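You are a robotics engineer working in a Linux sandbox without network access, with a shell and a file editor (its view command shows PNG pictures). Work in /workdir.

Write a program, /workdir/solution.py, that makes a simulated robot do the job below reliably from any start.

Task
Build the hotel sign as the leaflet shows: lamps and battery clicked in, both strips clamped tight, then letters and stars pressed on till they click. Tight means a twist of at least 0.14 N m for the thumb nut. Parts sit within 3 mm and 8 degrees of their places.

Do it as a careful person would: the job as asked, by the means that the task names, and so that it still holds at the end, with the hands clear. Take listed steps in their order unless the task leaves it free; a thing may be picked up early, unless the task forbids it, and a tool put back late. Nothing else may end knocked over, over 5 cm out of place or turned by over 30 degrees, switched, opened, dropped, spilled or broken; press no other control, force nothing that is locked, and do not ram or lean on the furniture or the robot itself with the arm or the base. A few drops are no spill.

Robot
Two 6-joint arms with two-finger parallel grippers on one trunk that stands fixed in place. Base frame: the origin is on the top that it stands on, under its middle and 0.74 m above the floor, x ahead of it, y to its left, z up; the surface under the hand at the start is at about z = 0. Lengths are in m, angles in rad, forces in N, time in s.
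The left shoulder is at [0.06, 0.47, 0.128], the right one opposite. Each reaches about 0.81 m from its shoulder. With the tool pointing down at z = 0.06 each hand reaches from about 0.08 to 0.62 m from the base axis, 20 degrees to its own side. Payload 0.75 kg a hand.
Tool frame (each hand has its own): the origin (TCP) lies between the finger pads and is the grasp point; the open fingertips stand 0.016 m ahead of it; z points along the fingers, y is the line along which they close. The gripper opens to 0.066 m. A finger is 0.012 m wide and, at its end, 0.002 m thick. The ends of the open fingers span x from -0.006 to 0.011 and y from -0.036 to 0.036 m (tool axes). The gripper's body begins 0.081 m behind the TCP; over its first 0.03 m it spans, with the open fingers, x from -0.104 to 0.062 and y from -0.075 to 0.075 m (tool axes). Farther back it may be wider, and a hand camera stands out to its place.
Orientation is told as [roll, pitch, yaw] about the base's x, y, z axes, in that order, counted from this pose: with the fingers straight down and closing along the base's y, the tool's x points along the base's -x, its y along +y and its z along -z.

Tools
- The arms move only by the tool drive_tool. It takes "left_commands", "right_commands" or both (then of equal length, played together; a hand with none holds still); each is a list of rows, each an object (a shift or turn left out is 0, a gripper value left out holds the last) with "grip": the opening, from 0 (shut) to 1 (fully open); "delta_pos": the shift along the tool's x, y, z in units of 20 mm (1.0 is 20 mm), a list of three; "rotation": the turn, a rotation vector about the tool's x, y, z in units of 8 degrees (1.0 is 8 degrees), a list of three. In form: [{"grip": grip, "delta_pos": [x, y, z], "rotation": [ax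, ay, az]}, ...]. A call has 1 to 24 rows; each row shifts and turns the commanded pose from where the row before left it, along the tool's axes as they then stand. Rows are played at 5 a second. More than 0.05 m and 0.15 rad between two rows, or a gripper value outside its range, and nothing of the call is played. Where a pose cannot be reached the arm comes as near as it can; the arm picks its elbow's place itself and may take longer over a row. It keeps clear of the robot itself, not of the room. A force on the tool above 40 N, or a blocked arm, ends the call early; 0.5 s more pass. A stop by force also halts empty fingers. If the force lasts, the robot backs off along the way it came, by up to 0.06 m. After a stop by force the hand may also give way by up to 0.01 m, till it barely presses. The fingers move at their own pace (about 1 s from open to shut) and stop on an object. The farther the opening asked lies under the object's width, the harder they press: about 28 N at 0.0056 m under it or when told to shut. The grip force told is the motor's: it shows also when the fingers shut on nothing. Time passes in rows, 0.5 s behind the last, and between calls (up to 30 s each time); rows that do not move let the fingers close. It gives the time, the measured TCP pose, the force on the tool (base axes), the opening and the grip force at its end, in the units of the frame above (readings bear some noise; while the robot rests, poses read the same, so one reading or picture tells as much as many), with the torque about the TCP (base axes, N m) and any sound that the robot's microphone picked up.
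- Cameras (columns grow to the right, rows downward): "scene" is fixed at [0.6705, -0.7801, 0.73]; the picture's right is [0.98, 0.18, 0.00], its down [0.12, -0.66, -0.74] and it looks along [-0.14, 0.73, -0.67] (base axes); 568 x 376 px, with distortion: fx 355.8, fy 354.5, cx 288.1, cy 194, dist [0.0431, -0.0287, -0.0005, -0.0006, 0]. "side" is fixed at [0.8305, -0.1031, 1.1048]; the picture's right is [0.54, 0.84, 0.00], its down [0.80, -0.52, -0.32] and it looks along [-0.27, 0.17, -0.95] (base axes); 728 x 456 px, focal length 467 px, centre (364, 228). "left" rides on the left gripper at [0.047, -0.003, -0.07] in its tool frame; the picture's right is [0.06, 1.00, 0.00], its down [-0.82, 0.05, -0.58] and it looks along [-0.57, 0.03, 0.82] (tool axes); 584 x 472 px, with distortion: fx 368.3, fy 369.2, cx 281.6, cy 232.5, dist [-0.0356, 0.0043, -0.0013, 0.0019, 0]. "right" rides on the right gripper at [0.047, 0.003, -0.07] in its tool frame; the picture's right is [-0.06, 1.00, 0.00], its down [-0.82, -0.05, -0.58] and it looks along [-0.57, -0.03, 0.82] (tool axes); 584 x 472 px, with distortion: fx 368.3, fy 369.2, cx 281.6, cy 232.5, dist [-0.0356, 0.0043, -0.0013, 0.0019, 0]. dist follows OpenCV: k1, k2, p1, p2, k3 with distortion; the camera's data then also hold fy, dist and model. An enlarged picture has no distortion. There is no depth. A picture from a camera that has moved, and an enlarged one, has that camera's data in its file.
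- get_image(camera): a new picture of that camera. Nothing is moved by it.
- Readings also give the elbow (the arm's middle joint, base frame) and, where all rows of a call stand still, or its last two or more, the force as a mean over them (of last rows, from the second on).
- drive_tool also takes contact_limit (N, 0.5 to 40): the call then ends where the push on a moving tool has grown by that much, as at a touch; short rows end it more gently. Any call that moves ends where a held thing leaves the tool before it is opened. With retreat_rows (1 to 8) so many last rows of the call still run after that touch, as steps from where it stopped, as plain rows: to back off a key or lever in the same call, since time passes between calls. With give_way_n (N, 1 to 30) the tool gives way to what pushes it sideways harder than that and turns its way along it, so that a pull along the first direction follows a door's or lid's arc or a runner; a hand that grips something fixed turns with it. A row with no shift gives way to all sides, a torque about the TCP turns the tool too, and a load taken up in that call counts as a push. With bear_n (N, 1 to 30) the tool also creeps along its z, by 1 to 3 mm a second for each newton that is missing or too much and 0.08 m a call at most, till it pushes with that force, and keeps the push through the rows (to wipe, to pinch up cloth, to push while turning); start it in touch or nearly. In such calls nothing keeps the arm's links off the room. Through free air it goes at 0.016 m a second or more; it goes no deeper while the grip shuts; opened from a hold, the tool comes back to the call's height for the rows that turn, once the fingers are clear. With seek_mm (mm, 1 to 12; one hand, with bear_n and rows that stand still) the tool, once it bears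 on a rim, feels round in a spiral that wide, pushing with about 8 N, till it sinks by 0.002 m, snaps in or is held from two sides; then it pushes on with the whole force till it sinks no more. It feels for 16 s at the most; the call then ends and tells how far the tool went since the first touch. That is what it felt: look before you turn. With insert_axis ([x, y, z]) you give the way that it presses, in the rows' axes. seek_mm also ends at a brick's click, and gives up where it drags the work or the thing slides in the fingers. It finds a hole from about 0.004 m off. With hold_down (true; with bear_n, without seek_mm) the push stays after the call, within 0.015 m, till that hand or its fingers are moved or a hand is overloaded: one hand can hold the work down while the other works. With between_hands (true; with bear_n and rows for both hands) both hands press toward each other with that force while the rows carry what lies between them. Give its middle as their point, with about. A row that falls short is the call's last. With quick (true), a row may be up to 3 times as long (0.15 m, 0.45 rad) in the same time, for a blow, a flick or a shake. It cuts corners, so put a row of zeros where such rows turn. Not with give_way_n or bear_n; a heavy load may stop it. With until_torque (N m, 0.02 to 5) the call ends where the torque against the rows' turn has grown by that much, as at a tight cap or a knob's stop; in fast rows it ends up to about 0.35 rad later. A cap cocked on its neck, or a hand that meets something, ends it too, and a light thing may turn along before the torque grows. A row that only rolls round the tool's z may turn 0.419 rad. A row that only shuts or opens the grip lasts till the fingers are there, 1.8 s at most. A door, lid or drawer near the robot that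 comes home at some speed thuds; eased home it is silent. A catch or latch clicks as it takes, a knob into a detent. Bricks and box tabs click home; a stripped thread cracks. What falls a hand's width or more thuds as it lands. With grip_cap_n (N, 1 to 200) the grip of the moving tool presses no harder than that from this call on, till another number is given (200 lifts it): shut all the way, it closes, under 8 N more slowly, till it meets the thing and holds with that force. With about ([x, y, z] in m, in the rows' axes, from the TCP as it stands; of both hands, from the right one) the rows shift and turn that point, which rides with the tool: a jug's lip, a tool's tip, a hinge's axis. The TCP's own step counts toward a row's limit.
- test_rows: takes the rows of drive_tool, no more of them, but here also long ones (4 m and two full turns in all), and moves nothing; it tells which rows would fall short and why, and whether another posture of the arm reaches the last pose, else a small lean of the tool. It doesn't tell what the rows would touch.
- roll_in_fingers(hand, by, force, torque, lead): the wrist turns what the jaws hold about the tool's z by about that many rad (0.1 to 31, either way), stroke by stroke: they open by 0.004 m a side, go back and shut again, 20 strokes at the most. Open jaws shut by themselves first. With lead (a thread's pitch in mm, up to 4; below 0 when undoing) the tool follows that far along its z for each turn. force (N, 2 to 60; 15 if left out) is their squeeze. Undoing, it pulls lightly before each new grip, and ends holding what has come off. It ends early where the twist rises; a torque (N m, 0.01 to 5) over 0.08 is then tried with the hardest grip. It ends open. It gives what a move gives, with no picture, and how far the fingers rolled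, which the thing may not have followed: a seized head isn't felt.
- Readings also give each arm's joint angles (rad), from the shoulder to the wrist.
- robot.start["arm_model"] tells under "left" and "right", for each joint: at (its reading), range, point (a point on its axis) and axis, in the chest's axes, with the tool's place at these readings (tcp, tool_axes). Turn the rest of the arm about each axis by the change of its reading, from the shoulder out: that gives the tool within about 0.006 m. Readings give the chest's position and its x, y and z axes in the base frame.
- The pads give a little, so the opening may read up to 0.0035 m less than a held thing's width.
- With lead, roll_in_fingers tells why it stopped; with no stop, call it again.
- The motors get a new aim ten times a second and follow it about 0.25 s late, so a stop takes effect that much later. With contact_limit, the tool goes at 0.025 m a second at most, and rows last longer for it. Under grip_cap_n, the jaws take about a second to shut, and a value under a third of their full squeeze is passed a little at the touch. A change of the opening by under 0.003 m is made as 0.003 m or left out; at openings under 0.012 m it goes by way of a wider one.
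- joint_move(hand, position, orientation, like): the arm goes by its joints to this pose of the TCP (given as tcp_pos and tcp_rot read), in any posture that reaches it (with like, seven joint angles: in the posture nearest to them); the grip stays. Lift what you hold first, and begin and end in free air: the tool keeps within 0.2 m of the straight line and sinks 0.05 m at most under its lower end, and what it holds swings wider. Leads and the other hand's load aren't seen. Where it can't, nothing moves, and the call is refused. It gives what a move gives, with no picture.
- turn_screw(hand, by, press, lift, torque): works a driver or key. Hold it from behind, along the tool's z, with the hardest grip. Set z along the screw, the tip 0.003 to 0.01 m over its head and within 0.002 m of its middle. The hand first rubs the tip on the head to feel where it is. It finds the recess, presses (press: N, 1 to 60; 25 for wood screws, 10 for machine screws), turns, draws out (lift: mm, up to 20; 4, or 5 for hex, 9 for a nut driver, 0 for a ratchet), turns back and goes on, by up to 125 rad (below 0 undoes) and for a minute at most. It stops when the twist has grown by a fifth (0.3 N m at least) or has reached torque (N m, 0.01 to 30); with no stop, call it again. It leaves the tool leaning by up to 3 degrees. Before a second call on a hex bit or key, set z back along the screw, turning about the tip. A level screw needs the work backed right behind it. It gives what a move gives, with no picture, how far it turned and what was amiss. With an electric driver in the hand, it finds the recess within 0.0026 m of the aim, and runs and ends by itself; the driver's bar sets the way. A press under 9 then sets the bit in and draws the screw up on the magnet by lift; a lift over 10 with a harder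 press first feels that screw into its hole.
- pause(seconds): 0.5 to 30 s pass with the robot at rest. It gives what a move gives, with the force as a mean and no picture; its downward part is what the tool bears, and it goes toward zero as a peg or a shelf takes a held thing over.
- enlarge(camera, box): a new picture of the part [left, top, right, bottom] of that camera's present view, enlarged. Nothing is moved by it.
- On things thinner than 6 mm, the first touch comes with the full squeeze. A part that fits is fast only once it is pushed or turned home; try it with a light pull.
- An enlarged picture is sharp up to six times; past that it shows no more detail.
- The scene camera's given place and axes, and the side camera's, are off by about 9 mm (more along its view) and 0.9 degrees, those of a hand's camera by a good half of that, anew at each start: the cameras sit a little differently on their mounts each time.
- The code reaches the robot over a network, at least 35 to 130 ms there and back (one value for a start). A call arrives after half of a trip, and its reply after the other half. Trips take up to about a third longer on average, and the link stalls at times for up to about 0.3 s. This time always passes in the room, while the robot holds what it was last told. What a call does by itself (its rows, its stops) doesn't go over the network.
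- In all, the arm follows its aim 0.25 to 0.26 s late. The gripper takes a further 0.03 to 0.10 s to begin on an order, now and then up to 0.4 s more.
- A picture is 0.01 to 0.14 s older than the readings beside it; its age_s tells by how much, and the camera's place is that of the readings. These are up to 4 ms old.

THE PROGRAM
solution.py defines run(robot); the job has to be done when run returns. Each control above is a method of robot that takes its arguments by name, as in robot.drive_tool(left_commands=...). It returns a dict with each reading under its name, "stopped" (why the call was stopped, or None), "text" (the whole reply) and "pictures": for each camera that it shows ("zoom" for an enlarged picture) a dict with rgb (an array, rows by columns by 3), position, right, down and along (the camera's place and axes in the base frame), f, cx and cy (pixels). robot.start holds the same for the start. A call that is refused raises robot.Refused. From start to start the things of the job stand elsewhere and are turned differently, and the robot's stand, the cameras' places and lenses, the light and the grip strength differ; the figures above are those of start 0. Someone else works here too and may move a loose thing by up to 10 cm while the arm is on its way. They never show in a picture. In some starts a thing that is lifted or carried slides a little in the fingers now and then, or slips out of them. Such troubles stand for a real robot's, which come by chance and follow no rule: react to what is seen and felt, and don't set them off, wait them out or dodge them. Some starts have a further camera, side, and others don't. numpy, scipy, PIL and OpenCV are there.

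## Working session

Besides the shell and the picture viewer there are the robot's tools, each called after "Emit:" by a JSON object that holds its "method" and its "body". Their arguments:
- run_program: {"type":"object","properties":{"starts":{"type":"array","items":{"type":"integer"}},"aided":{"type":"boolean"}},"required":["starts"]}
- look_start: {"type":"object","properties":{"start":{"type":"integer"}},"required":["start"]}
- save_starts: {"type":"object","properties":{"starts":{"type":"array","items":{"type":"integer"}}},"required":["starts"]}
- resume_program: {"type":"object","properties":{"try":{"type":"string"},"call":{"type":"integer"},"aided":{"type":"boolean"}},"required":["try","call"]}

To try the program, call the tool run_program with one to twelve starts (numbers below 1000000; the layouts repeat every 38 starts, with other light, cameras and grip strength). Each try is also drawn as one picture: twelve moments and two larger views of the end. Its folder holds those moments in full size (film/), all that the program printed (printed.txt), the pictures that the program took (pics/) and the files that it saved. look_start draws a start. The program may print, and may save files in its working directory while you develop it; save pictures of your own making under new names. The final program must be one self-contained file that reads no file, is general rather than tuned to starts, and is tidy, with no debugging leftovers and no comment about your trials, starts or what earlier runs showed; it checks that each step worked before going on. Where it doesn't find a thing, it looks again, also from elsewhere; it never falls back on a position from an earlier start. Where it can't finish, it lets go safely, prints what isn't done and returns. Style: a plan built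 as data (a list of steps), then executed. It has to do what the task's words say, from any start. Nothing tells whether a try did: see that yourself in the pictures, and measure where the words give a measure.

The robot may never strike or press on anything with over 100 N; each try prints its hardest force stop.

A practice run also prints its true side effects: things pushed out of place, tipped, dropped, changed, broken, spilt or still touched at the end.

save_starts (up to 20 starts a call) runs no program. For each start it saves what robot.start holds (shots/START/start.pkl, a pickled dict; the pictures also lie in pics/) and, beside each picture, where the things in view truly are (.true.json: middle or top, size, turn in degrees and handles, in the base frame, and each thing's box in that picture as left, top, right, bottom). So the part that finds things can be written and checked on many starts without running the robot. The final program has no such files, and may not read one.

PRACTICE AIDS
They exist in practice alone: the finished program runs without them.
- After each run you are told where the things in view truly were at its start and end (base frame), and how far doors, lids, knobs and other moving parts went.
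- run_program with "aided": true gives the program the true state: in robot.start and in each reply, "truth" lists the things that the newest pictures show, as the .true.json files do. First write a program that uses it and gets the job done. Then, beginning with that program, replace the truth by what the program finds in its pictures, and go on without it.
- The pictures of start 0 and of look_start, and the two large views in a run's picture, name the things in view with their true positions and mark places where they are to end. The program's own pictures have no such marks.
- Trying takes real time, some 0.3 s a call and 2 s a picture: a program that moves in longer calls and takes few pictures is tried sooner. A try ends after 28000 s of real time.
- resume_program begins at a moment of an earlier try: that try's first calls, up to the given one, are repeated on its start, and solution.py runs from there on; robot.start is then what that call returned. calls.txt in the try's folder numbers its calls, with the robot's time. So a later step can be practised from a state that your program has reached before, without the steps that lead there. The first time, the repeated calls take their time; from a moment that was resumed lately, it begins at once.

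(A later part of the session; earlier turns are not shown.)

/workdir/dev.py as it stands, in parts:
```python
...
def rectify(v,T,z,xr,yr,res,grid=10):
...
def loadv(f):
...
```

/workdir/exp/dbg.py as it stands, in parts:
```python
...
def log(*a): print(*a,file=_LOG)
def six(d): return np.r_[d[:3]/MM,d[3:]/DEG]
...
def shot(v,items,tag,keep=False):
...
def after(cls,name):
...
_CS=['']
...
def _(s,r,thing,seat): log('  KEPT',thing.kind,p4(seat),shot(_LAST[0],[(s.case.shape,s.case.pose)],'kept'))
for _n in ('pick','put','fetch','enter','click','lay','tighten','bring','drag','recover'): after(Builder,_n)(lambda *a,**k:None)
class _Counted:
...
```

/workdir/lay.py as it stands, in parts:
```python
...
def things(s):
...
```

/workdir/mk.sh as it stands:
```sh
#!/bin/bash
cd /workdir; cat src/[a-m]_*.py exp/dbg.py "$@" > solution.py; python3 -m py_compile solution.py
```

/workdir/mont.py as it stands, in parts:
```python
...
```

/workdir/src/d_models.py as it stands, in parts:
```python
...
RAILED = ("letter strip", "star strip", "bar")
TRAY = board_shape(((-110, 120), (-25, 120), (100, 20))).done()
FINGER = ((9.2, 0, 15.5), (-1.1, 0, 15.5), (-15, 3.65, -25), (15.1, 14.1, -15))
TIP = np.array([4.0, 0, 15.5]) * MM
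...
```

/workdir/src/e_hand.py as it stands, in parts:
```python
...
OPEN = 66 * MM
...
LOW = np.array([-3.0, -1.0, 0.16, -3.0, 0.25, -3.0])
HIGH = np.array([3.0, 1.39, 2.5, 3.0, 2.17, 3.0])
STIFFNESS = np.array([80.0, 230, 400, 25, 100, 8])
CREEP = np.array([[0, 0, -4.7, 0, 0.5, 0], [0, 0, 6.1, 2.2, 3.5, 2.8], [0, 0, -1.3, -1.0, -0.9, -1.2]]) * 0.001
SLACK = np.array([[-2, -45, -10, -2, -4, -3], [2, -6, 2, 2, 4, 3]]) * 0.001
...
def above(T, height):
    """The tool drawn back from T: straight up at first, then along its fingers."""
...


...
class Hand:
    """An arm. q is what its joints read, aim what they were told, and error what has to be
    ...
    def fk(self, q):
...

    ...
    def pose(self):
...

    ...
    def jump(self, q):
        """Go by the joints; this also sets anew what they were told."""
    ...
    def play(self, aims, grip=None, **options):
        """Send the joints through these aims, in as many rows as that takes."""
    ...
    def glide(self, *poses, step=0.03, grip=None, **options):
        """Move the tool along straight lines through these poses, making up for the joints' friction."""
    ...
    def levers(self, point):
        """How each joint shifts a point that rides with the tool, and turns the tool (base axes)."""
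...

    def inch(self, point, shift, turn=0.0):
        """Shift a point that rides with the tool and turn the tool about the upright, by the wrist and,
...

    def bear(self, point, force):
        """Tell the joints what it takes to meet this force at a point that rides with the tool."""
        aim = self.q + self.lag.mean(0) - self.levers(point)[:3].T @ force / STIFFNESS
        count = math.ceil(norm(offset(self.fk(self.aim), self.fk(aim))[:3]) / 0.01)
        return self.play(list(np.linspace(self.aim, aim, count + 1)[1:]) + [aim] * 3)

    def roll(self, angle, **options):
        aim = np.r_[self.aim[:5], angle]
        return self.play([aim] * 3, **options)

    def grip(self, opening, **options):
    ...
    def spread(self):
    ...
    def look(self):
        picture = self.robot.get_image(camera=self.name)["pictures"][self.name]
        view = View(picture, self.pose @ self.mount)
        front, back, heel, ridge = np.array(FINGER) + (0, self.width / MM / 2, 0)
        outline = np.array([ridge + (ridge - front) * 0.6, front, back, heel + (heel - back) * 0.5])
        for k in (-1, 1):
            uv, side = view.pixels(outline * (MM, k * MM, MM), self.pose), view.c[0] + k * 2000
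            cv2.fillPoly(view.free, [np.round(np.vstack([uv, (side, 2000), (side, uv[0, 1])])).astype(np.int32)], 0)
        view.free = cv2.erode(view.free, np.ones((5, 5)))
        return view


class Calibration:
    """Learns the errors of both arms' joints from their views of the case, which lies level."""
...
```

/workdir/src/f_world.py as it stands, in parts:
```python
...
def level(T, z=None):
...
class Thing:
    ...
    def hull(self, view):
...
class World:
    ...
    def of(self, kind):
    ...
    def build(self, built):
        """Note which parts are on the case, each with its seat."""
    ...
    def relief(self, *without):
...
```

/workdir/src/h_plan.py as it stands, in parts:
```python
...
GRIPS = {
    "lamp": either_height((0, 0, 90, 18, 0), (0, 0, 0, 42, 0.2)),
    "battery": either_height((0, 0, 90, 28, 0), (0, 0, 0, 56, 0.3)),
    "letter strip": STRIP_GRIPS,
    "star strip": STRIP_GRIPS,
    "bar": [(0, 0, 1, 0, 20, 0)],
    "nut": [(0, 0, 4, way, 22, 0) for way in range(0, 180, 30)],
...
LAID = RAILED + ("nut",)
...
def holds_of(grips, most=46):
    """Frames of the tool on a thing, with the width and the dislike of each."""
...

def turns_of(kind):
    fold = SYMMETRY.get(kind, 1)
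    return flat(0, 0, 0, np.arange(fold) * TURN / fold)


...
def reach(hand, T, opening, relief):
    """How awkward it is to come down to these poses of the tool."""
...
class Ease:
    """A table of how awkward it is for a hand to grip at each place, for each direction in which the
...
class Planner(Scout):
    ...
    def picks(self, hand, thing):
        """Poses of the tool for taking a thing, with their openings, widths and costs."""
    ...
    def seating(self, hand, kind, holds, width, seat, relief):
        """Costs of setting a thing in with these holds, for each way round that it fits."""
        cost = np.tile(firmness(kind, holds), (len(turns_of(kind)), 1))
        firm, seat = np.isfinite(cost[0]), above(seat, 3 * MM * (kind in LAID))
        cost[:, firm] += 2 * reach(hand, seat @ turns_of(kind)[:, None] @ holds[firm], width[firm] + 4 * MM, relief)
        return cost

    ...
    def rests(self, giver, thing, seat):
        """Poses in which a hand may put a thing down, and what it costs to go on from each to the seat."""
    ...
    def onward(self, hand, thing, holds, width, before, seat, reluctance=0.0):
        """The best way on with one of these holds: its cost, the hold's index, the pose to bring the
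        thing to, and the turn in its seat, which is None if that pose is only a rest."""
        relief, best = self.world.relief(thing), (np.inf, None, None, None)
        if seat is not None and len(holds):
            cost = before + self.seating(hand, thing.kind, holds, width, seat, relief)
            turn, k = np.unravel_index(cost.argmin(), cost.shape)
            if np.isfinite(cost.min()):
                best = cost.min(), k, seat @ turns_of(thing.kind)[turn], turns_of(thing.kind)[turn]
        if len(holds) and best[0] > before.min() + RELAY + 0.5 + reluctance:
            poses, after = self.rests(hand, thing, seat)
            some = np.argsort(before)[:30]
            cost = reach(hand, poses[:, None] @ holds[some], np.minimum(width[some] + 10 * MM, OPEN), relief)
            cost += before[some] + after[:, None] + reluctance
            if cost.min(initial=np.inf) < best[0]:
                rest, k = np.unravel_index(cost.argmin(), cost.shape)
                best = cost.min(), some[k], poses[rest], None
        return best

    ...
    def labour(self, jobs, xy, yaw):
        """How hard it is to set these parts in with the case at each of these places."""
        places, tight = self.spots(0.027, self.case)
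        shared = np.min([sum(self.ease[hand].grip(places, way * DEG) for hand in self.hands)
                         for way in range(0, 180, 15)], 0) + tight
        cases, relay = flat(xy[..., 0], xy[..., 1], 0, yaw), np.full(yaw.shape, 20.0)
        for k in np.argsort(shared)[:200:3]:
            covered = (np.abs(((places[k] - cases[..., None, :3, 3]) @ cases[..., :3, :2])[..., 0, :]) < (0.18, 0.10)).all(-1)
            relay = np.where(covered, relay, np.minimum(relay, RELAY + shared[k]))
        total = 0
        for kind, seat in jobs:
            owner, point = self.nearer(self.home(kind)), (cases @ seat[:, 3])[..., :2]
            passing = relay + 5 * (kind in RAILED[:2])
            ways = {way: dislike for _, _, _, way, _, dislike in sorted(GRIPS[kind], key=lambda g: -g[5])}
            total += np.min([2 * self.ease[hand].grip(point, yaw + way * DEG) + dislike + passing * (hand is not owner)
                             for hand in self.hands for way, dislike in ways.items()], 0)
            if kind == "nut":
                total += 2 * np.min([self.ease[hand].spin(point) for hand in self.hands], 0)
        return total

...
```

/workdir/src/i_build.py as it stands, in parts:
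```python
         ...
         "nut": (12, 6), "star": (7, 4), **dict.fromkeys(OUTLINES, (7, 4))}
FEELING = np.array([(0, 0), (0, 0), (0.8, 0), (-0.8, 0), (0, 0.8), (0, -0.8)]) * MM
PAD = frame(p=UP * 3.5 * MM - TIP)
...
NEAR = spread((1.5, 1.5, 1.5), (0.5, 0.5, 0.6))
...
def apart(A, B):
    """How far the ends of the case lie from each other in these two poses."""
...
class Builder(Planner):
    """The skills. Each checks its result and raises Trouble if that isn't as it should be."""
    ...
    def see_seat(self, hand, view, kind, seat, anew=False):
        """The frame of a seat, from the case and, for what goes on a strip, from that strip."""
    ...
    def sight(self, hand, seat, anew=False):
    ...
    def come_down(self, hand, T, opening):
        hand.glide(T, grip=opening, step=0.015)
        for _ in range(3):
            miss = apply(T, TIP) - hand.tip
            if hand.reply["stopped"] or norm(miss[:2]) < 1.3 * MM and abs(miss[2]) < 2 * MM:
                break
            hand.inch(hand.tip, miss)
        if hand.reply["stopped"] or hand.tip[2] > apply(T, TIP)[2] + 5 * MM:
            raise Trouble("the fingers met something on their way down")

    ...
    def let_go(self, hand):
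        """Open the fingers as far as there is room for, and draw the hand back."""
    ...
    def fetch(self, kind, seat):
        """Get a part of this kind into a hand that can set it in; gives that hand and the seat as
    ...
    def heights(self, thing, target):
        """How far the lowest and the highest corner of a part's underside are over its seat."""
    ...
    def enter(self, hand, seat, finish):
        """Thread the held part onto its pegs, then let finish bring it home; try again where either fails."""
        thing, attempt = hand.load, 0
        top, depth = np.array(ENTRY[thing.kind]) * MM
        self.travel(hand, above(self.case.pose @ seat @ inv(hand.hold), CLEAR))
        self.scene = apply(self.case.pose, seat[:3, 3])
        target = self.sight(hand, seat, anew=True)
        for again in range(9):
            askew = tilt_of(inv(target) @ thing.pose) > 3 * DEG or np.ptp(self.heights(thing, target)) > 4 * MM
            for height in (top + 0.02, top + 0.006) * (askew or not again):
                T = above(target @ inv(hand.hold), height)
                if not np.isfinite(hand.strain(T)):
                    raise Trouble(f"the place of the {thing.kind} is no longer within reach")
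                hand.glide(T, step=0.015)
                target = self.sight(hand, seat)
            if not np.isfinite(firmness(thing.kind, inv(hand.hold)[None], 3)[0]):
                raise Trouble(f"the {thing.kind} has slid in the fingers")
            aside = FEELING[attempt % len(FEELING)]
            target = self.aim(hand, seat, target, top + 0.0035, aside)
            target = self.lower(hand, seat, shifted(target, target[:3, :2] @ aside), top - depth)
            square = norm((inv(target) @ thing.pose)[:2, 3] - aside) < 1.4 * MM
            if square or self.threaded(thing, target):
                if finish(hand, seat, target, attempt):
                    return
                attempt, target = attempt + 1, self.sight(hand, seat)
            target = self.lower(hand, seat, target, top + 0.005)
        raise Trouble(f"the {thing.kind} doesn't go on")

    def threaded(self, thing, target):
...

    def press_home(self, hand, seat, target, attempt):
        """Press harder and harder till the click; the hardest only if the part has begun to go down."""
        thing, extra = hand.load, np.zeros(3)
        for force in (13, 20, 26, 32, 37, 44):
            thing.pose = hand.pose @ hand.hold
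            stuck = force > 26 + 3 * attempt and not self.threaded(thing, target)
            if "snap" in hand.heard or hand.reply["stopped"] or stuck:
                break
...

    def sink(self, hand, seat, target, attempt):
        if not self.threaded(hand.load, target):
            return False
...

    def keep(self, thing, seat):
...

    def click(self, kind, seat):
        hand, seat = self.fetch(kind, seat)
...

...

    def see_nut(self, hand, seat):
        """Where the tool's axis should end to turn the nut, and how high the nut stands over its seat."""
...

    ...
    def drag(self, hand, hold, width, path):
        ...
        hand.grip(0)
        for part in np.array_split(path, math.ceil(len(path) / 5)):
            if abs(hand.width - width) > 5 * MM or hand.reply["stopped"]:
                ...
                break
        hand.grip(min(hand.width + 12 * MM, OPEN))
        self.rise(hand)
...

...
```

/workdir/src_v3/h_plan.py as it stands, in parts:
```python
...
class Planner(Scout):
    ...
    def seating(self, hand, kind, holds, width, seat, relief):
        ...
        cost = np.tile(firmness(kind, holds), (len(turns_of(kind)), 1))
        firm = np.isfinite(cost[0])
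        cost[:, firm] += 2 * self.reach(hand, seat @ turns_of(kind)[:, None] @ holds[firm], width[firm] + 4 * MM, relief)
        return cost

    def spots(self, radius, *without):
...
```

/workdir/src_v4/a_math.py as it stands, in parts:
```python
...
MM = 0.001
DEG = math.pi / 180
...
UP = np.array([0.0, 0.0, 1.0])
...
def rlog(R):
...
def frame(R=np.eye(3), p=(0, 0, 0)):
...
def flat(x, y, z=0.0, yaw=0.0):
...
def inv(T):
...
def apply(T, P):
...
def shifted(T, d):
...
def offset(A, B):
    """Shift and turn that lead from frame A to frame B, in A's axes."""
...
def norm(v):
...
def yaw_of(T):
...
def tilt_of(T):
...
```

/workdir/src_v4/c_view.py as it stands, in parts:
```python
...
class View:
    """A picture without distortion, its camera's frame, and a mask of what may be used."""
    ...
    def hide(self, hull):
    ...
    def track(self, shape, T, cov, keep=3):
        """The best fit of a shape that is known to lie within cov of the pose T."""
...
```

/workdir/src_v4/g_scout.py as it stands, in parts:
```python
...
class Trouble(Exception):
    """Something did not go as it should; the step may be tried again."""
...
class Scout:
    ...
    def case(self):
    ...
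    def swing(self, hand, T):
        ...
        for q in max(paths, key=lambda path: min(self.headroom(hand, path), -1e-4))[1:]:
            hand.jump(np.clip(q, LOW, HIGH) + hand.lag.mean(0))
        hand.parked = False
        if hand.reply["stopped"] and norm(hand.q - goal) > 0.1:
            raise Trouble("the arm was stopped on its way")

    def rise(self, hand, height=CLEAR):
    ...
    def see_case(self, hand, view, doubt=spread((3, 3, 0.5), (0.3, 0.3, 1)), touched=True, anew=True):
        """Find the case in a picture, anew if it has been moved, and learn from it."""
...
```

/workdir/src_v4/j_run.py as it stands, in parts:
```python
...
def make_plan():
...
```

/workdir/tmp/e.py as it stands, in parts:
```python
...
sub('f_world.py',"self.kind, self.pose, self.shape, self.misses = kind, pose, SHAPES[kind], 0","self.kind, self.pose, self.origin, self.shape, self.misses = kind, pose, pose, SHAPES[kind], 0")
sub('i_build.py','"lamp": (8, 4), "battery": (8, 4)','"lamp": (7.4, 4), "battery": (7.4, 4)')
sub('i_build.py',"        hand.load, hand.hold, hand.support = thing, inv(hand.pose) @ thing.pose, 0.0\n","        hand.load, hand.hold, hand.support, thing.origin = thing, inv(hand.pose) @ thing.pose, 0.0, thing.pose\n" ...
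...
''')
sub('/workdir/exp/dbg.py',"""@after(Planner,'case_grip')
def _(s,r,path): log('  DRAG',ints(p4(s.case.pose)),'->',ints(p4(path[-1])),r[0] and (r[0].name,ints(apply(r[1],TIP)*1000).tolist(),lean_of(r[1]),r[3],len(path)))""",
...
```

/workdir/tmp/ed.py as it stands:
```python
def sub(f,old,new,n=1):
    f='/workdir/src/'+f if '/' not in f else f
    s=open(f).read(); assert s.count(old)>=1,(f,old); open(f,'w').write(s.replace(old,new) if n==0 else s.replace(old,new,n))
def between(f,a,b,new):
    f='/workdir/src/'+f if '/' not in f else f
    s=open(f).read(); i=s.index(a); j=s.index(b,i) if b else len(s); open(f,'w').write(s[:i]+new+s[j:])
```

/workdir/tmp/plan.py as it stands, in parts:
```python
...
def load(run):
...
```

```bash
cd /workdir && cat >> dev.py <<'E'
def restore(run,k):
    import __main__
    for n in ('Thing','Shape','Hand'): setattr(__main__,n,globals()[n])
    class U(pickle.Unpickler):
        def find_class(s,m,n): return globals()[n] if n in('Thing','Shape','Hand') else super().find_class(m,n)
    st=U(open(f'/workdir/runs/{run}/step{k:02d}.pkl','rb')).load(); b=Builder.__new__(Builder); b.robot=None; b.world=World(); b.scene=np.zeros(3); b.expected=st['expected']
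    for k,T,tr,m in st['things']:
        t=Thing(k,T); t.misses=m; b.world.things.append(t)
        if tr: t.shape=TRAY
    b.world.build(st['built']); hs=[]
    for d in st['hands']:
        h=Hand.__new__(Hand); h.__dict__.update(d); h.reply=dict(stopped=None); hs.append(h)
    b.hands=b.left,b.right=tuple(hs); c=b.calibration=Calibration(b.hands); c.state[:]=st['cal'][0]; c.doubt=st['cal'][1]; c.known=True
    b.ease={h:Ease(h,b.world.of('leaflet')) for h in b.hands}; return b
def p4(T): return np.r_[T[:3,3]/MM,yaw_of(T)/DEG,tilt_of(T)/DEG].round(1)
E
cat > tmp/t1.py <<'E'
from dev import *
b=restore('023_start5',10)
st=make_plan()[10]; kind,seat=st.arguments; S=b.case.pose@seat; print(p4(S))
for t in b.world.things: print(t.kind,p4(t.pose))
for th in b.world.of('bar'):
  for h in b.hands:
    T,o,w,c=b.picks(h,th); print(h.name,len(T),c.min(initial=99))
    holds,width,_=holds_of(GRIPS['bar'])
    cs=b.seating(h,'bar',holds,width,S,b.world.relief(th)); print(' seat',cs.min())
    if len(T): print(b.onward(h,th,inv(th.pose)@T,w,c,S)[0], len(b.rests(h,th,S)[0]))
E
PYTHONPATH=$PYTHONPATH:. python3 tmp/t1.py; sed -n 442,500p runs/023_start5/log.txt | cut -c1-200
```

```text
[449.1 114.8  27.  -87.8   0. ]
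case [454.2 -16.1   0.  -87.8   0. ]
leaflet [ 295.6 -164.7    9.6   79.    60.1]
board [ 524.3 -332.9    0.8    0.3    0.7]
bar [ 453.6 -277.5   16.9   90.3    0.5]
bar [ 458.1 -225.8   14.    90.3    1.2]
nut [ 643.4 -225.6    6.7   47.6    0.1]
nut [ 645.  -278.6    7.5   11.5    0. ]
board [527.5 293.2   0.2  -0.1   0.3]
H [578.1 306.3   5.8 105.4   0.4]
E [480.1 279.1   4.6  51.2   0.3]
O [670.  187.3   6.2 105.6   0.3]
T [ 664.4  374.2    5.4 -146.6    0.8]
L [639.9 293.1   6.   89.8   0.5]
star [405.  293.5   6.9  42.3   0.2]
star [487.4 188.4   6.1  30.    0.2]
star [529.9 410.6   5.8  53.3   0.3]
left 0 99.0
 seat 0.019416538361985206
right 60 0.0159293084615377
 seat inf
inf 38
left 0 99.0
 seat 0.019416538361985206
right 56 0.036938547355646945
 seat inf
inf 38
STEP 10 lay on a clamp bar call 413 t 451.4 cpu 64 MB 238
  route bar [ 454 -278   17   90    0] None
!!! TROUBLE in pick no way is seen to bring the bar to its place v133
     r jump #414 t 453.2 tip [ 426.9 -101.1  117. ] dq [  97 -242  196 -370  254  501] lag [  3 -47   1  -3   6   6] F [10.1  8.5  0.7] Mz 0.02 w 65.2 0.2  
   case 0.86 [455.3 -16.5  -0.1 -87.5   0.2] err [ 0.2  0.3 -0.7 -0.5  1.6  3.7] v134
     r jump #416 t 454.9 tip [ 447.  -274.8  177. ] dq [-108  -65   14 -464  439 -433] lag [ -3 -46   1  -8   5  -2] F [ 8.1  6.7 -0.1] Mz 0.06 w 65.2 0.2  
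  shots v135
  DRAG [455 -16   0 -87   0] ('->', [494, -5, 0, -75, 0], 'right', [95, -35, 23], 'lean', 8, 4)
     r jump #418 t 459.1 tip [ 425.1 -119.8   89.4] dq [  46   -5  206  531 -594 3189] lag [  1 -43  -3   3   0   3] F [10.3  8.7  0.1] Mz 0.07 w 65.2 0.2  
   case 0.78 [456.  -16.2  -0.2 -87.4   0.6] err [ 0.3  0.  -0.2 -0.8  0.9  3.7] v136
     r glide #420 t 460.5 tip [ 425.6 -112.9   50.4] dq [  5  56  41  19 -92 -14] lag [ 5 -5  1 -2 -4  6] F [1.6 1.2 3.2] Mz 0.02 w 62.3 0.1  
     r glide #422 t 461.8 tip [ 426.7 -113.3   24.4] dq [  0  29  39  -2 -70   3] lag [  5  -3   5  -1 -10   1] F [0.1 0.3 7.4] Mz 0.01 w 61.9 0.1  
     r inch #423 t 462.8 tip [ 426.4 -112.8   23.8] dq [  0  -5  12   4 -16   0] lag [  0 -21  -7   5   5  -7] F [7.  4.2 6.3] Mz -0.05 w 61.9 0.1  
     r grip #424 t 464.3 tip [ 425.9 -111.9   24.9] dq [ 0 -2  0  5  0 -5] lag [  0 -19  -7   0   5  -2] F [2.1 1.8 0.7] Mz 0.0 w 49.3 29.8  
     r glide #425 t 465.7 tip [ 477.4 -104.4   24.3] dq [ -61  199 -358   14  206 -267] lag [ -9   4 -28  -6   2  12] F [-15.4 -10.1   2.1] Mz 0.27 w 49.3 30.4  
     r grip #427 t 466.9 tip [ 482.1 -104.2   23.1] dq [ -5  13 -22   0   5   4] lag [-4 -9 -6 -6 -3  8] F [-12.8  -7.9   1.9] Mz 0.02 w 61.2 0.1  
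     r glide #428 t 468.1 tip [ 482.2 -106.9   70.8] dq [ -4 -37 -93  -4 133  12] lag [ -4 -51 -18  -2  11   6] F [-0.3  1.2 -4.4] Mz -0.03 w 61.2 0.1  
     r jump #429 t 469.6 tip [489.7 -32.4 141.1] dq [   7 -211  292  367 -536  326] lag [  3 -47   1  10  -7   4] F [11.8  8.2  0.1] Mz 0.1 w 61.2 0.2  
     r grip #430 t 470.5 tip [489.7 -31.1 141.9] dq [ 0  0  1  9 -5  0] lag [  3 -47   0   1  -2   4] F [11.2  7.6  0.6] Mz 0.06 w 65.9 0.1  
   case 0.72 [490.   -4.2  -0.2 -75.1   1. ] err [ 0.4 -0.1  0.  -1.   0.4  2.9] v137
  DRAG [490  -4   0 -75   0] None
  route bar [ 458 -225   16   90    7] ('right', 'lean', 22, 'open', 35, 'tip', [0, 1, 2], 'elbow 0.99')
     r jump #432 t 473.9 tip [ 471.5 -228.4  100.8] dq [ -244   160  -251  -253   871 -1841] lag [ -2  -5 -12  -4   5  -5] F [-11.6  -4.5  -2.4] Mz -0.07 w 65.9 0.1  
  thing 0.97 [ 459.1 -225.8   15.8   90.7    1.1] change [-1.  -1.5 -0.1  0.2  5.9  1.2] v138
     r glide #434 t 475.0 tip [ 457.7 -225.5   43.3] dq [ 52  56  94 -81 -87  28] lag [  3 -10   9  -6  -8   0] F [2.1 0.5 2.5] Mz 0.06 w 65.9 0.1  
  thing 0.91 [ 458.  -225.8   15.6   90.8    0.9] change [-0.   1.1 -0.2 -0.3  0.9  0.1] v139
     r grip #436 t 476.3 tip [ 457.5 -225.2   41.6] dq [ 2  0  5 -3 -7  0] lag [  1 -10   4  -3  -1   0] F [1.8 0.1 3. ] Mz 0.09 w 34.9 0.2  
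     r glide #437 t 477.2 tip [ 457.2 -226.5   17.1] dq [  3  25  37 -12 -60  -6] lag [  5 -11  10  -5 -11  -2] F [ 0.7 -0.5  3. ] Mz 0.04 w 34.9 0.0  
     r grip #438 t 478.4 tip [ 456.7 -227.1   13.3] dq [  2   0  12  -6 -14   0] lag [  3 -11  -2   1   3  -2] F [5.8 2.1 5.8] Mz 0.03 w 18.7 29.4  
     r glide #439 t 479.8 tip [ 467.5 -227.8   75. ] dq [ -10  -16 -181    0  196   27] lag [ -1  -2 -20   3   8  -1] F [-12.9  -5.9  -1.6] Mz 0.01 w 18.7 29.7  
  load 0.81 K [ 2.8  0.  13.2] v140
  onward inf False tip [-0.1  2.  -1.7] firm [0.]
!!! TROUBLE in fetch the bar lies badly in the fingers v141
  onward inf False tip [-0.1  2.  -1.7] firm [0.]
     r jump #441 t 480.9 tip [ 472.6 -225.2   96.6] dq [   0   16 -103    4   80    8] lag [ -2 -10  -8   2   1   0] F [-13.1  -6.3  -3.1] Mz -0.01 w 18.7 30.0  
     r glide #442 t 482.3 tip [ 456.5 -225.2   25.3] dq [  13   -6  255   -2 -236  -24] lag [ 0 -6  5 -1 -5 -6] F [1.  0.  2.4] Mz -0.03 w 18.7 31.0  
     r glide #443 t 483.7 tip [ 456.2 -225.3   13.5] dq [ -1  13  17   2 -29  -5] lag [-3 -6  2  1 -3 -5] F [2.  0.7 5.3] Mz 0.03 w 18.7 30.0  
     r grip #444 t 484.6 tip [ 455.7 -225.1   12. ] dq [ 0  1  4  2 -4 -2] lag [-3 -7 -2 -1  1 -3] F [2.4 1.  3.4] Mz 0.02 w 34.9 0.0  
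     r glide #445 t 486.0 tip [ 466.3 -224.8   74.9] dq [  -9  -19 -180    3  194   23] lag [ -3   4 -29   1  16   5] F [-12.3  -6.1  -1.8] Mz 0.01 w 34.9 0.1  
     r jump #446 t 487.6 tip [434.2 -89.4 109.6] dq [ 311 -209  204 -119 -482 -737] lag [  2 -47   1  -1  -5  -5] F [9.2 9.4 1. ] Mz 0.02 w 34.9 0.2  
     r grip #447 t 488.7 tip [434.5 -90.  109.7] dq [ 0 -4  7 -3 -7 -5] lag [  2 -43  -6   2   2   0] F [10.3  9.6  1. ] Mz -0.02 w 65.9 0.1  
   case 0.81 [490.6  -3.6   0.1 -75.1   0.1] err [ 0.3  0.   0.2 -0.7  0.1  3. ] v142
     r jump #449 t 490.7 tip [ 454.  -228.9  179.8] dq [    7  -117    45  -552   362 -1051] lag [  3 -42   0  -6   6  -5] F [10.   7.9  0.8] Mz 0.08 w 65.9 0.1  
  shots v143
  route bar [ 462 -276   13   91    7] ('right', 'lean', 24, 'open', 35, 'tip', [0, -1, 2], 'elbow 1.74')
     r jump #451 t 492.8 tip [ 445.3 -270.    88. ] dq [-142 -284  704   86 -781 -984] lag [ -4 -37   1  -1  -2  -8] F [ 6.   6.3 -0.7] Mz -0.06 w 65.9 0.2  
  thing 0.96 [ 458.8 -275.6   15.3   90.9    1.4] change [ 0.7  3.   2.3  0.8 -5.1 -0.1] v144
     r glide #453 t 493.9 tip [ 459.  -275.7   48.1] dq [ -75   61   59   66 -190  -54] lag [ -5   1   0   6 -10  -6] F [1.3 0.9 3. ] Mz -0.02 w 65.9 0.0  
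  thing 0.96 [ 458.2 -276.8   16.    90.8    0.5] change [-1.2  0.6  0.8 -0.3 -1.5 -0.1] v145
     r grip #455 t 495.4 tip [ 458.6 -275.5   45.5] dq [ -3   2   7   7 -14  -2] lag [-2 -1 -7 -1  4 -4] F [1.2 1.4 2.8] Mz -0.02 w 34.9 0.1  
     r glide #456 t 496.4 tip [ 458.4 -277.2   19.6] dq [-12  42  44 -16 -99  26] lag [-3  2 -1 -2 -6  6] F [0.7 0.9 2.5] Mz -0.07 w 34.9 0.0  
     r grip #457 t 497.6 tip [ 458.8 -277.5   19.2] dq [-2  1  0  2 -2 -2] lag [-1  1 -1 -4 -4  8] F [-1.6 -0.1  3.6] Mz 0.04 w 18.7 29.8  
     r glide #458 t 498.8 tip [ 448.1 -279.2   80.3] dq [  14 -143  -35   58  167  -64] lag [  2 -34 -13   6  -2  -7] F [ 0.8 -0.6 -5.6] Mz 0.06 w 18.7 30.2  
  load 0.86 K [ 1.9 -0.  18.7] v146
  onward 3.3 ([388, -20, 0, 180, 0], 'REST', 'lean', 22, 'elbow 1.22') tip [-0.  -0.7  3.8] firm [0.]
     r jump #460 t 500.7 tip [ 450.3 -260.7   91.7] dq [ 118   98 -170 -156  243  576] lag [ 137  178 -409  766   16 4084] F [ 5.1  4.7 -0.3] Mz 0.05 w 0.0 23.6 stopped (right hand): the held thing le
     r jump #461 t 504.6 tip [388.5 -39.   84.8] dq [ 135  262 -394  758   12 4082] lag [  2  -4 -15   8   4   2] F [-5.3 -6.9 -0.1] Mz 0.08 w 0.0 23.8  
!!! TROUBLE in put the bar has slipped out of the fingers v147
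FAILED
```

```bash
cd /workdir && cat > tmp/t2.py <<'E'
from dev import *
import glob
ims=[]
for n in ('114','123'):
    f=glob.glob(f'runs/023_start5/v{n}_*.pkl')[0]; v,P=loadv(f); print(f)
    ims.append(rectify(v,P[0],5,(-125,125),(-32,32),0.2))
cv2.imwrite('tmp/o.png',np.vstack(ims))
E
PYTHONPATH=$PYTHONPATH:. python3 tmp/t2.py
```

```text
runs/023_start5/v114_thing.pkl
runs/023_start5/v123_thing.pkl
```

View /workdir/tmp/o.png

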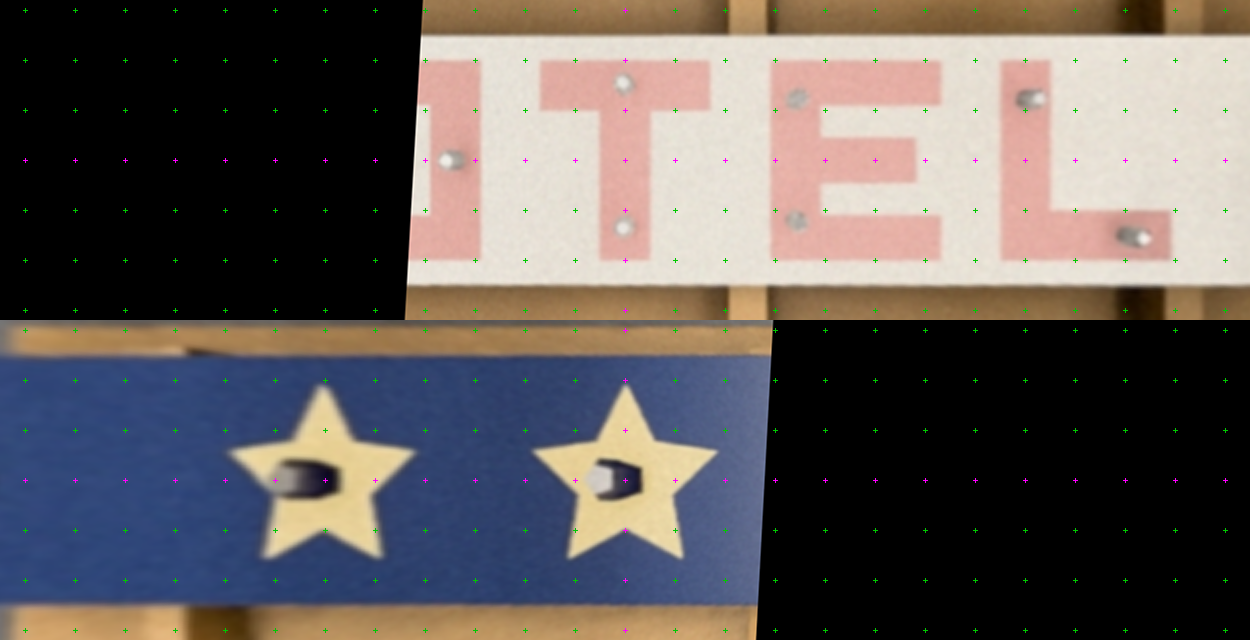

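```bash
cd /workdir && cp -r src src_v5 && cat > tmp/e1.py <<'E'
import sys; sys.path.insert(0,'/workdir/tmp')
from ed import *
# hand
between('e_hand.py','    def bear(self','    def roll(','''    def bear(self, point, force, turn):
        """Tell the joints what it takes to meet this force at a point that rides with the tool, and to turn
        the tool about that point. A part of the force goes into the big joints' friction and spares the wrist."""
        J, share = self.levers(point), np.repeat([1, max(1 - FRICTION / norm(force), 0)], 3)
        aim = self.q + self.lag.mean(0) + np.linalg.solve(J, np.r_[0, 0, 0, turn]) - J[:3].T @ force * share / STIFFNESS
        count = math.ceil(norm(offset(self.fk(self.aim), self.fk(aim))[:3]) / 0.01)
        return self.play(list(np.linspace(self.aim, aim, count + 1)[1:]) + [aim] * 3)

''')
sub('e_hand.py','STIFFNESS = np.array([80.0, 230, 400, 25, 100, 8])\n','STIFFNESS, FRICTION = np.array([80.0, 230, 400, 25, 100, 8]), 8.0\n')
sub('e_hand.py','''        picture = self.robot.get_image(camera=self.name)["pictures"][self.name]
        view = View(picture, self.pose @ self.mount)
''','''        reply = self.robot.get_image(camera=self.name)
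        self.heard += reply.get("heard", "")
        view = View(reply["pictures"][self.name], self.pose @ self.mount)
''')
# scout
sub('g_scout.py','''            hand.jump(np.clip(q, LOW, HIGH) + hand.lag.mean(0))
        hand.parked = False
        if hand.reply["stopped"] and norm(hand.q - goal) > 0.1:
            raise Trouble("the arm was stopped on its way")
''','''            q, hand.parked = np.clip(q, LOW, HIGH), False
            if hand.jump(q + hand.lag.mean(0))["stopped"] and norm(hand.q - q) > 0.1:
                raise Trouble("the arm was stopped on its way")
''')
# plan
sub('h_plan.py','"bar": [(0, 0, 1, 0, 20, 0)],','"bar": [(0, 0, -0.5, 0, 20, 0), (0, 0, 1.5, 0, 20, 0.2)],')
sub('h_plan.py','''            cost = reach(hand, poses[:, None] @ holds[some], np.minimum(width[some] + 10 * MM, OPEN), relief)
''','''            poses = shifted(poses[:, None], sticking_out(holds[some])[:, None] * UP)
            cost = reach(hand, poses @ holds[some], np.minimum(width[some] + 10 * MM, OPEN), relief)
''')
sub('h_plan.py','best = cost.min(), some[k], poses[rest], None','best = cost.min(), some[k], poses[rest, k], None')
sub('h_plan.py','some = np.argsort(before)[:30]','some = np.argsort(before)[:60]')
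sub('h_plan.py','def turns_of(kind):','''def sticking_out(holds):
    """How far the fingertips stand out below a thing with each of these holds."""
    return np.maximum(-apply(holds, np.array(FINGER[:2]) * MM)[..., 2].min(-1), 0)


def turns_of(kind):''')
sub('h_plan.py','''        firm, seat = np.isfinite(cost[0]), above(seat, 3 * MM * (kind in LAID))
        cost[:, firm] += 2 * reach(hand, seat @ turns_of(kind)[:, None] @ holds[firm], width[firm] + 4 * MM, relief)
''','''        firm = np.isfinite(cost[0])
        lift = UP * (sticking_out(holds[firm])[:, None] + 2 * MM) * (kind in LAID)
        cost[:, firm] += 2 * reach(hand, shifted(seat @ turns_of(kind)[:, None] @ holds[firm], lift), width[firm] + 4 * MM, relief)
''')
sub('h_plan.py','passing = relay + 5 * (kind in RAILED[:2])','passing = relay + 5 * (kind in RAILED[:2]) + 2 * (kind == "bar")')
# build
sub('i_build.py','''            for height in (top + 0.02, top + 0.006) * (askew or not again):''','''            for height in (top + 0.02, top + 0.006) if askew or not again else ():''')
between('i_build.py','    def press_home(self','    def sink(','''    def press(self, hand, point, stuck=lambda force: False):
        """Push a point of the tool down, harder and harder till the click, and keep the tool from tipping."""
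        upright, extra, firmer = hand.pose[:3, :3], np.zeros(3), np.zeros(3)
        for force in (13, 20, 26, 32, 37, 44):
            if "snap" in hand.heard or hand.reply["stopped"] or stuck(force):
                break
            tipped = rlog(upright @ hand.pose[:3, :3].T)
            firmer += 0.5 * tipped
            hand.bear(apply(hand.pose, point), UP * force + extra, tipped + firmer)
            extra += 0.6 * (UP * force - hand.force)
        hand.bear(apply(hand.pose, point), UP * 4, rlog(upright @ hand.pose[:3, :3].T) * ("snap" not in hand.heard))

    def press_held(self, hand, seat, target, attempt):
        """Press the held part down, with the hardest forces only if it has begun to go onto its pegs."""
        def stuck(force):
            hand.load.pose = hand.pose @ hand.hold
            return force > (37 if self.threaded(hand.load, target) else min(26 + 3 * attempt, 37))

        self.press(hand, TIP, stuck)
        return "snap" in hand.heard or self.threaded(hand.load, self.sight(hand, seat))

    def thumb(self, hand, thing, seat, spot):
        """Press on the top of a part that is on its pegs, with the lower edge of the shut fingertips."""
        target = self.see_laid(hand, thing, seat, 5.5 * MM)
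        R, spot = (target @ inv(hand.hold))[:3, :3], np.r_[np.array(spot) * MM, thing.shape.top]
        edge = TIP + (np.clip(-R[2, 0] / (6 * DEG), -1, 1) * 5 * MM, 0, 0)
        hand.glide(frame(R, apply(thing.pose, spot) + UP * 0.02 - R @ edge), grip=32 * MM)
        self.see_laid(hand, thing, seat, 5.5 * MM)
        hand.grip(0)
        for _ in range(4):
            point = apply(hand.pose, edge)
            miss = apply(thing.pose, spot) + UP * 2 * MM - point
            if norm(miss * (1, 1, 0.5)) < 1.2 * MM:
                break
            hand.inch(point, miss)
        self.press(hand, edge)
        self.rise(hand)

''')
between('i_build.py','    def click(self','    def see_nut(','''    def see_laid(self, hand, thing, seat, most):
        """Check that a part that was let go lies at most this high over its seat; gives the seat's frame."""
        if hand.width < 30 * MM or thing.kind in LAID:
            hand.spread()
        view, loose = hand.look(), spread((1, 1, 3), (1, 1, 0.5))
        fit = view.track(thing.shape, self.case.pose @ above(seat, max(most - 4 * MM, 0)), NEAR + loose)
        thing.pose = fit.pose
        view.hide(thing.hull(view))
        camera, target = view.camera, self.see_seat(hand, view, thing.kind, seat)
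        thing.pose = view.camera @ inv(camera) @ fit.pose
        if fit.support < 0.5 or norm((inv(target) @ thing.pose)[:2, 3]) > 2.5 * MM or self.heights(thing, target)[1] > most:
            raise Trouble(f"the {thing.kind} hasn't come down on its seat")
        return target

    def click(self, kind, seat):
        hand, seat = self.fetch(kind, seat)
        thing, hand.heard = hand.load, ""
        self.enter(hand, seat, self.press_held)
        self.let_go(hand)
        for spot in THUMB.get(kind, [(0, 0)] * 2) * 2:
            if "snap" not in hand.heard:
                self.thumb(hand, thing, seat, spot)
        if "snap" not in hand.heard:
            self.see_laid(hand, thing, seat, 1.3 * MM)
        self.keep(thing, seat)

    def lay(self, kind, seat):
        hand, seat = self.fetch(kind, seat)
        thing = hand.load
        self.enter(hand, seat, self.sink)
        self.let_go(hand)
        off = inv(self.see_laid(hand, thing, seat, (9 if kind == "nut" else 2.5) * MM)) @ thing.pose
        self.keep(thing, seat @ (flat(0, 0, off[2, 3]) if kind == "nut" else level(off, 0)))

''')
sub('i_build.py','FEELING =','THUMB = {"O": [(-12, 0), (12, 0)], "E": [(-12, 0), (-12, 0)], "L": [(-12, 5), (3, -15)]}\nFEELING =')
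between('i_build.py','        for part in np.array_split(path','        hand.grip(min(hand.width + 12','''        behind = np.zeros(3)
        for part in np.array_split(path, math.ceil(len(path) / 5)) + [path[-1:]]:
            if abs(hand.width - width) > 5 * MM or hand.reply["stopped"] or apart(self.case.pose, path[-1]) < 4 * MM:
                break
            hand.glide(*shifted(part @ hold, behind + UP * 1.5 * MM), step=0.016)
            behind += (apply(part[-1] @ hold, TIP) - hand.tip) * (1, 1, 0)
            self.case.pose = level(hand.pose @ inv(hold), 0)
            self.see_case(hand, hand.look(), spread((2, 2, 1), (0.3, 0.3, 4)), anew=False)
            if apart(self.case.pose, part[-1]) > 0.025:
                break
''')
sub('i_build.py','''        hand.glide(T, grip=opening, step=0.015)
        for _ in range(3):''','''        hand.glide(T, grip=opening, step=0.015)
        for _ in range(3):''')
sub('j_run.py','tries=6','tries=8')
sub('/workdir/exp/dbg.py','TRIES=3','TRIES=5')
sub('/workdir/exp/dbg.py',"for _n in ('pick',","@after(Builder,'see_laid')\ndef _(s,T,hand,thing,*a): log('  laid rel',six(offset(T,thing.pose)),_CS[0],shot(_LAST[0],[(thing.shape,thing.pose)],'laid'))\nfor _n in ('thumb','pick',")
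E
python3 tmp/e1.py && ./mk.sh exp/none.py && cat exp/none.py && PYTHONPATH=$PYTHONPATH:. python3 tmp/t1.py | tail -12
```

```text
star [487.4 188.4   6.1  30.    0.2]
star [529.9 410.6   5.8  53.3   0.3]
left 0 99.0
 seat 0.017291483101044836
right 120 0.0159293084615377
 seat inf
inf 36
left 0 99.0
 seat 0.017291483101044836
right 112 0.036938547355646945
 seat inf
inf 36
```

```bash
cd /workdir && cat > tmp/e2.py <<'E'
import sys; sys.path.insert(0,'/workdir/tmp')
from ed import *
sub('i_build.py','''        hand.grip(0)
        for _ in range(4):
            point = apply(hand.pose, edge)
''','''        hand.grip(0)
        hand.glide(frame(R, apply(thing.pose, spot) + UP * 5 * MM - R @ edge), step=0.008)
        for _ in range(4):
            point = apply(hand.pose, edge)
''')
E
python3 tmp/e2.py; cat > exp/th.py <<'E'
_ph=Builder.press_held; _cnt=[0]
def _weak(s,hand,seat,target,attempt):
    _cnt[0]+=1
    if _cnt[0]%3!=2: return _ph(s,hand,seat,target,attempt)
    log('  WEAK PRESS')
    def stuck(force):
        hand.load.pose=hand.pose@hand.hold
        return force>20 or s.threaded(hand.load,target)
    s.press(hand,TIP,stuck)
    return "snap" in hand.heard or s.threaded(hand.load, s.sight(hand, seat))
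Builder.press_held=_weak
E
./mk.sh exp/th.py
```

```text
(no output)
```

Emit:
{"method": "run_program", "body": {"starts": [5,27]}}

```text
start 5: the program ran to its end; ended at 872 s after 929 calls; force stops 1, the hardest at 40 N; side effects: hotel lamp2 is still touched; picture: runs/024_start5/film.png
truly, at the start (base frame, m): light box case middle [0.527, 0.02, 0.024], turned 21.0 degrees; letter strip middle [0.53, -0.343, 0.022], turned 180.0 degrees; star strip middle [0.53, -0.425, 0.022], turned -180.0 degrees; clamp bar middle [0.46, -0.279, 0.02], turned 90.0 degrees; clamp bar middle [0.46, -0.227, 0.02], turned 90.0 degrees; lamp module middle [0.378, 0.213, 0.012], turned -24.0 degrees; lamp module middle [0.342, 0.416, 0.007], turned 164.0 degrees; lamp module middle [0.431, 0.362, 0.013], turned -44.0 degrees; lamp module middle [0.464, 0.426, 0.011], turned 31.0 degrees; battery pack middle [0.574, -0.273, 0.014], turned 147.0 degrees; thumb nut middle [0.65, -0.28, 0.013], turned 90.0 degrees; thumb nut middle [0.65, -0.228, 0.013], turned 90.0 degrees; h-shaped letter middle [0.58, 0.308, 0.013], turned 106.0 degrees; o-shaped letter middle [0.672, 0.19, 0.013], turned -74.0 degrees; t-shaped letter middle [0.666, 0.376, 0.013], turned -146.0 degrees; e-shaped letter middle [0.483, 0.279, 0.013], turned 51.0 degrees
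truly, at the end (base frame, m): light box case middle [0.578, -0.013, 0.024], turned -41.0 degrees; letter strip middle [0.53, -0.343, 0.022], turned 180.0 degrees; star strip middle [0.53, -0.425, 0.022], turned -180.0 degrees; clamp bar middle [0.46, -0.279, 0.02], turned 90.0 degrees; clamp bar middle [0.46, -0.227, 0.02], turned 90.0 degrees; lamp module middle [0.498, 0.011, 0.013], turned 139.0 degrees; lamp module middle [0.613, -0.089, 0.013], turned -41.0 degrees; lamp module middle [0.582, 0.032, 0.023], turned -41.0 degrees; lamp module middle [0.555, -0.039, 0.013], turned 139.0 degrees; battery pack middle [0.574, -0.273, 0.014], turned 147.0 degrees; thumb nut middle [0.65, -0.28, 0.013], turned 90.0 degrees; thumb nut middle [0.65, -0.228, 0.013], turned 90.0 degrees; h-shaped letter middle [0.58, 0.308, 0.013], turned 106.0 degrees; o-shaped letter middle [0.672, 0.19, 0.013], turned -74.0 degrees; t-shaped letter middle [0.666, 0.376, 0.013], turned -146.0 degrees; e-shaped letter middle [0.483, 0.279, 0.013], turned 51.0 degrees
click in a lamp: the lamp doesn't go on
click in a lamp: the lamp doesn't go on
click in a lamp: the lamp doesn't go on
click in a lamp: the lamp isn't where it was
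click in a lamp: the lamp doesn't go on
click in a lamp: the lamp doesn't go on
FAILED at 5 click in a lamp

start 27: the program ran to its end; ended at 1707 s after 1398 calls; force stops 0; side effects: none; picture: runs/024_start27/film.png
truly, at the start (base frame, m): light box case middle [0.548, 0.084, 0.024], turned 175.0 degrees; letter strip middle [0.53, -0.293, 0.022], turned 180.0 degrees; star strip middle [0.53, -0.375, 0.022], turned 180.0 degrees; clamp bar middle [0.429, -0.224, 0.019], turned 88.0 degrees; clamp bar middle [0.46, -0.177, 0.02], turned 90.0 degrees; lamp module middle [0.539, 0.211, 0.011], turned -105.0 degrees; lamp module middle [0.445, 0.359, 0.013], turned 101.0 degrees; lamp module middle [0.392, 0.348, 0.013], turned -31.0 degrees; lamp module middle [0.348, 0.409, 0.007], turned -2.0 degrees; battery pack middle [0.565, -0.172, 0.014], turned 161.0 degrees; thumb nut middle [0.65, -0.23, 0.013], turned 90.0 degrees; thumb nut middle [0.65, -0.178, 0.013], turned 90.0 degrees; h-shaped letter middle [0.603, 0.355, 0.013], turned 38.0 degrees; o-shaped letter middle [0.67, 0.28, 0.013], turned 7.0 degrees; t-shaped letter middle [0.642, 0.425, 0.013], turned 90.0 degrees; e-shaped letter middle [0.538, 0.317, 0.013], turned -8.0 degrees
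truly, at the end (base frame, m): light box case middle [0.453, 0.059, 0.024], turned -88.0 degrees; letter strip middle [0.417, 0.057, 0.028], turned -88.0 degrees; star strip middle [0.488, 0.061, 0.028], turned -88.0 degrees; clamp bar middle [0.447, 0.19, 0.031], turned -88.0 degrees; clamp bar middle [0.458, -0.071, 0.031], turned 92.0 degrees; lamp module middle [0.486, 0.091, 0.013], turned 93.0 degrees; lamp module middle [0.414, 0.134, 0.013], turned 92.0 degrees; lamp module middle [0.42, -0.018, 0.013], turned 92.0 degrees; lamp module middle [0.418, 0.058, 0.013], turned -88.0 degrees; battery pack middle [0.49, -0.001, 0.014], turned 92.0 degrees; thumb nut middle [0.447, 0.19, 0.042], turned 48.0 degrees; thumb nut middle [0.458, -0.072, 0.042], turned 87.0 degrees; h-shaped letter middle [0.413, 0.149, 0.034], turned -88.0 degrees; o-shaped letter middle [0.415, 0.103, 0.035], turned -88.0 degrees; t-shaped letter middle [0.417, 0.057, 0.034], turned -87.0 degrees; e-shaped letter middle [0.419, 0.011, 0.034], turned -88.0 degrees
lay on a clamp bar: no way is seen to bring the bar to its place
lay on a clamp bar: the bar lies badly in the fingers
lay on a clamp bar: no way is seen to bring the bar to its place
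tighten that nut: no hand can turn the nut where it is
tighten that nut: no hand can turn the nut where it is
press on the star: the case can't be made out
press on the star: the star has slipped out of the fingers
press on the star: no way is seen to bring the star to its place
press on the star: the star doesn't get into a hand that reaches its place
press on the star: the case can't be made out
DONE
```

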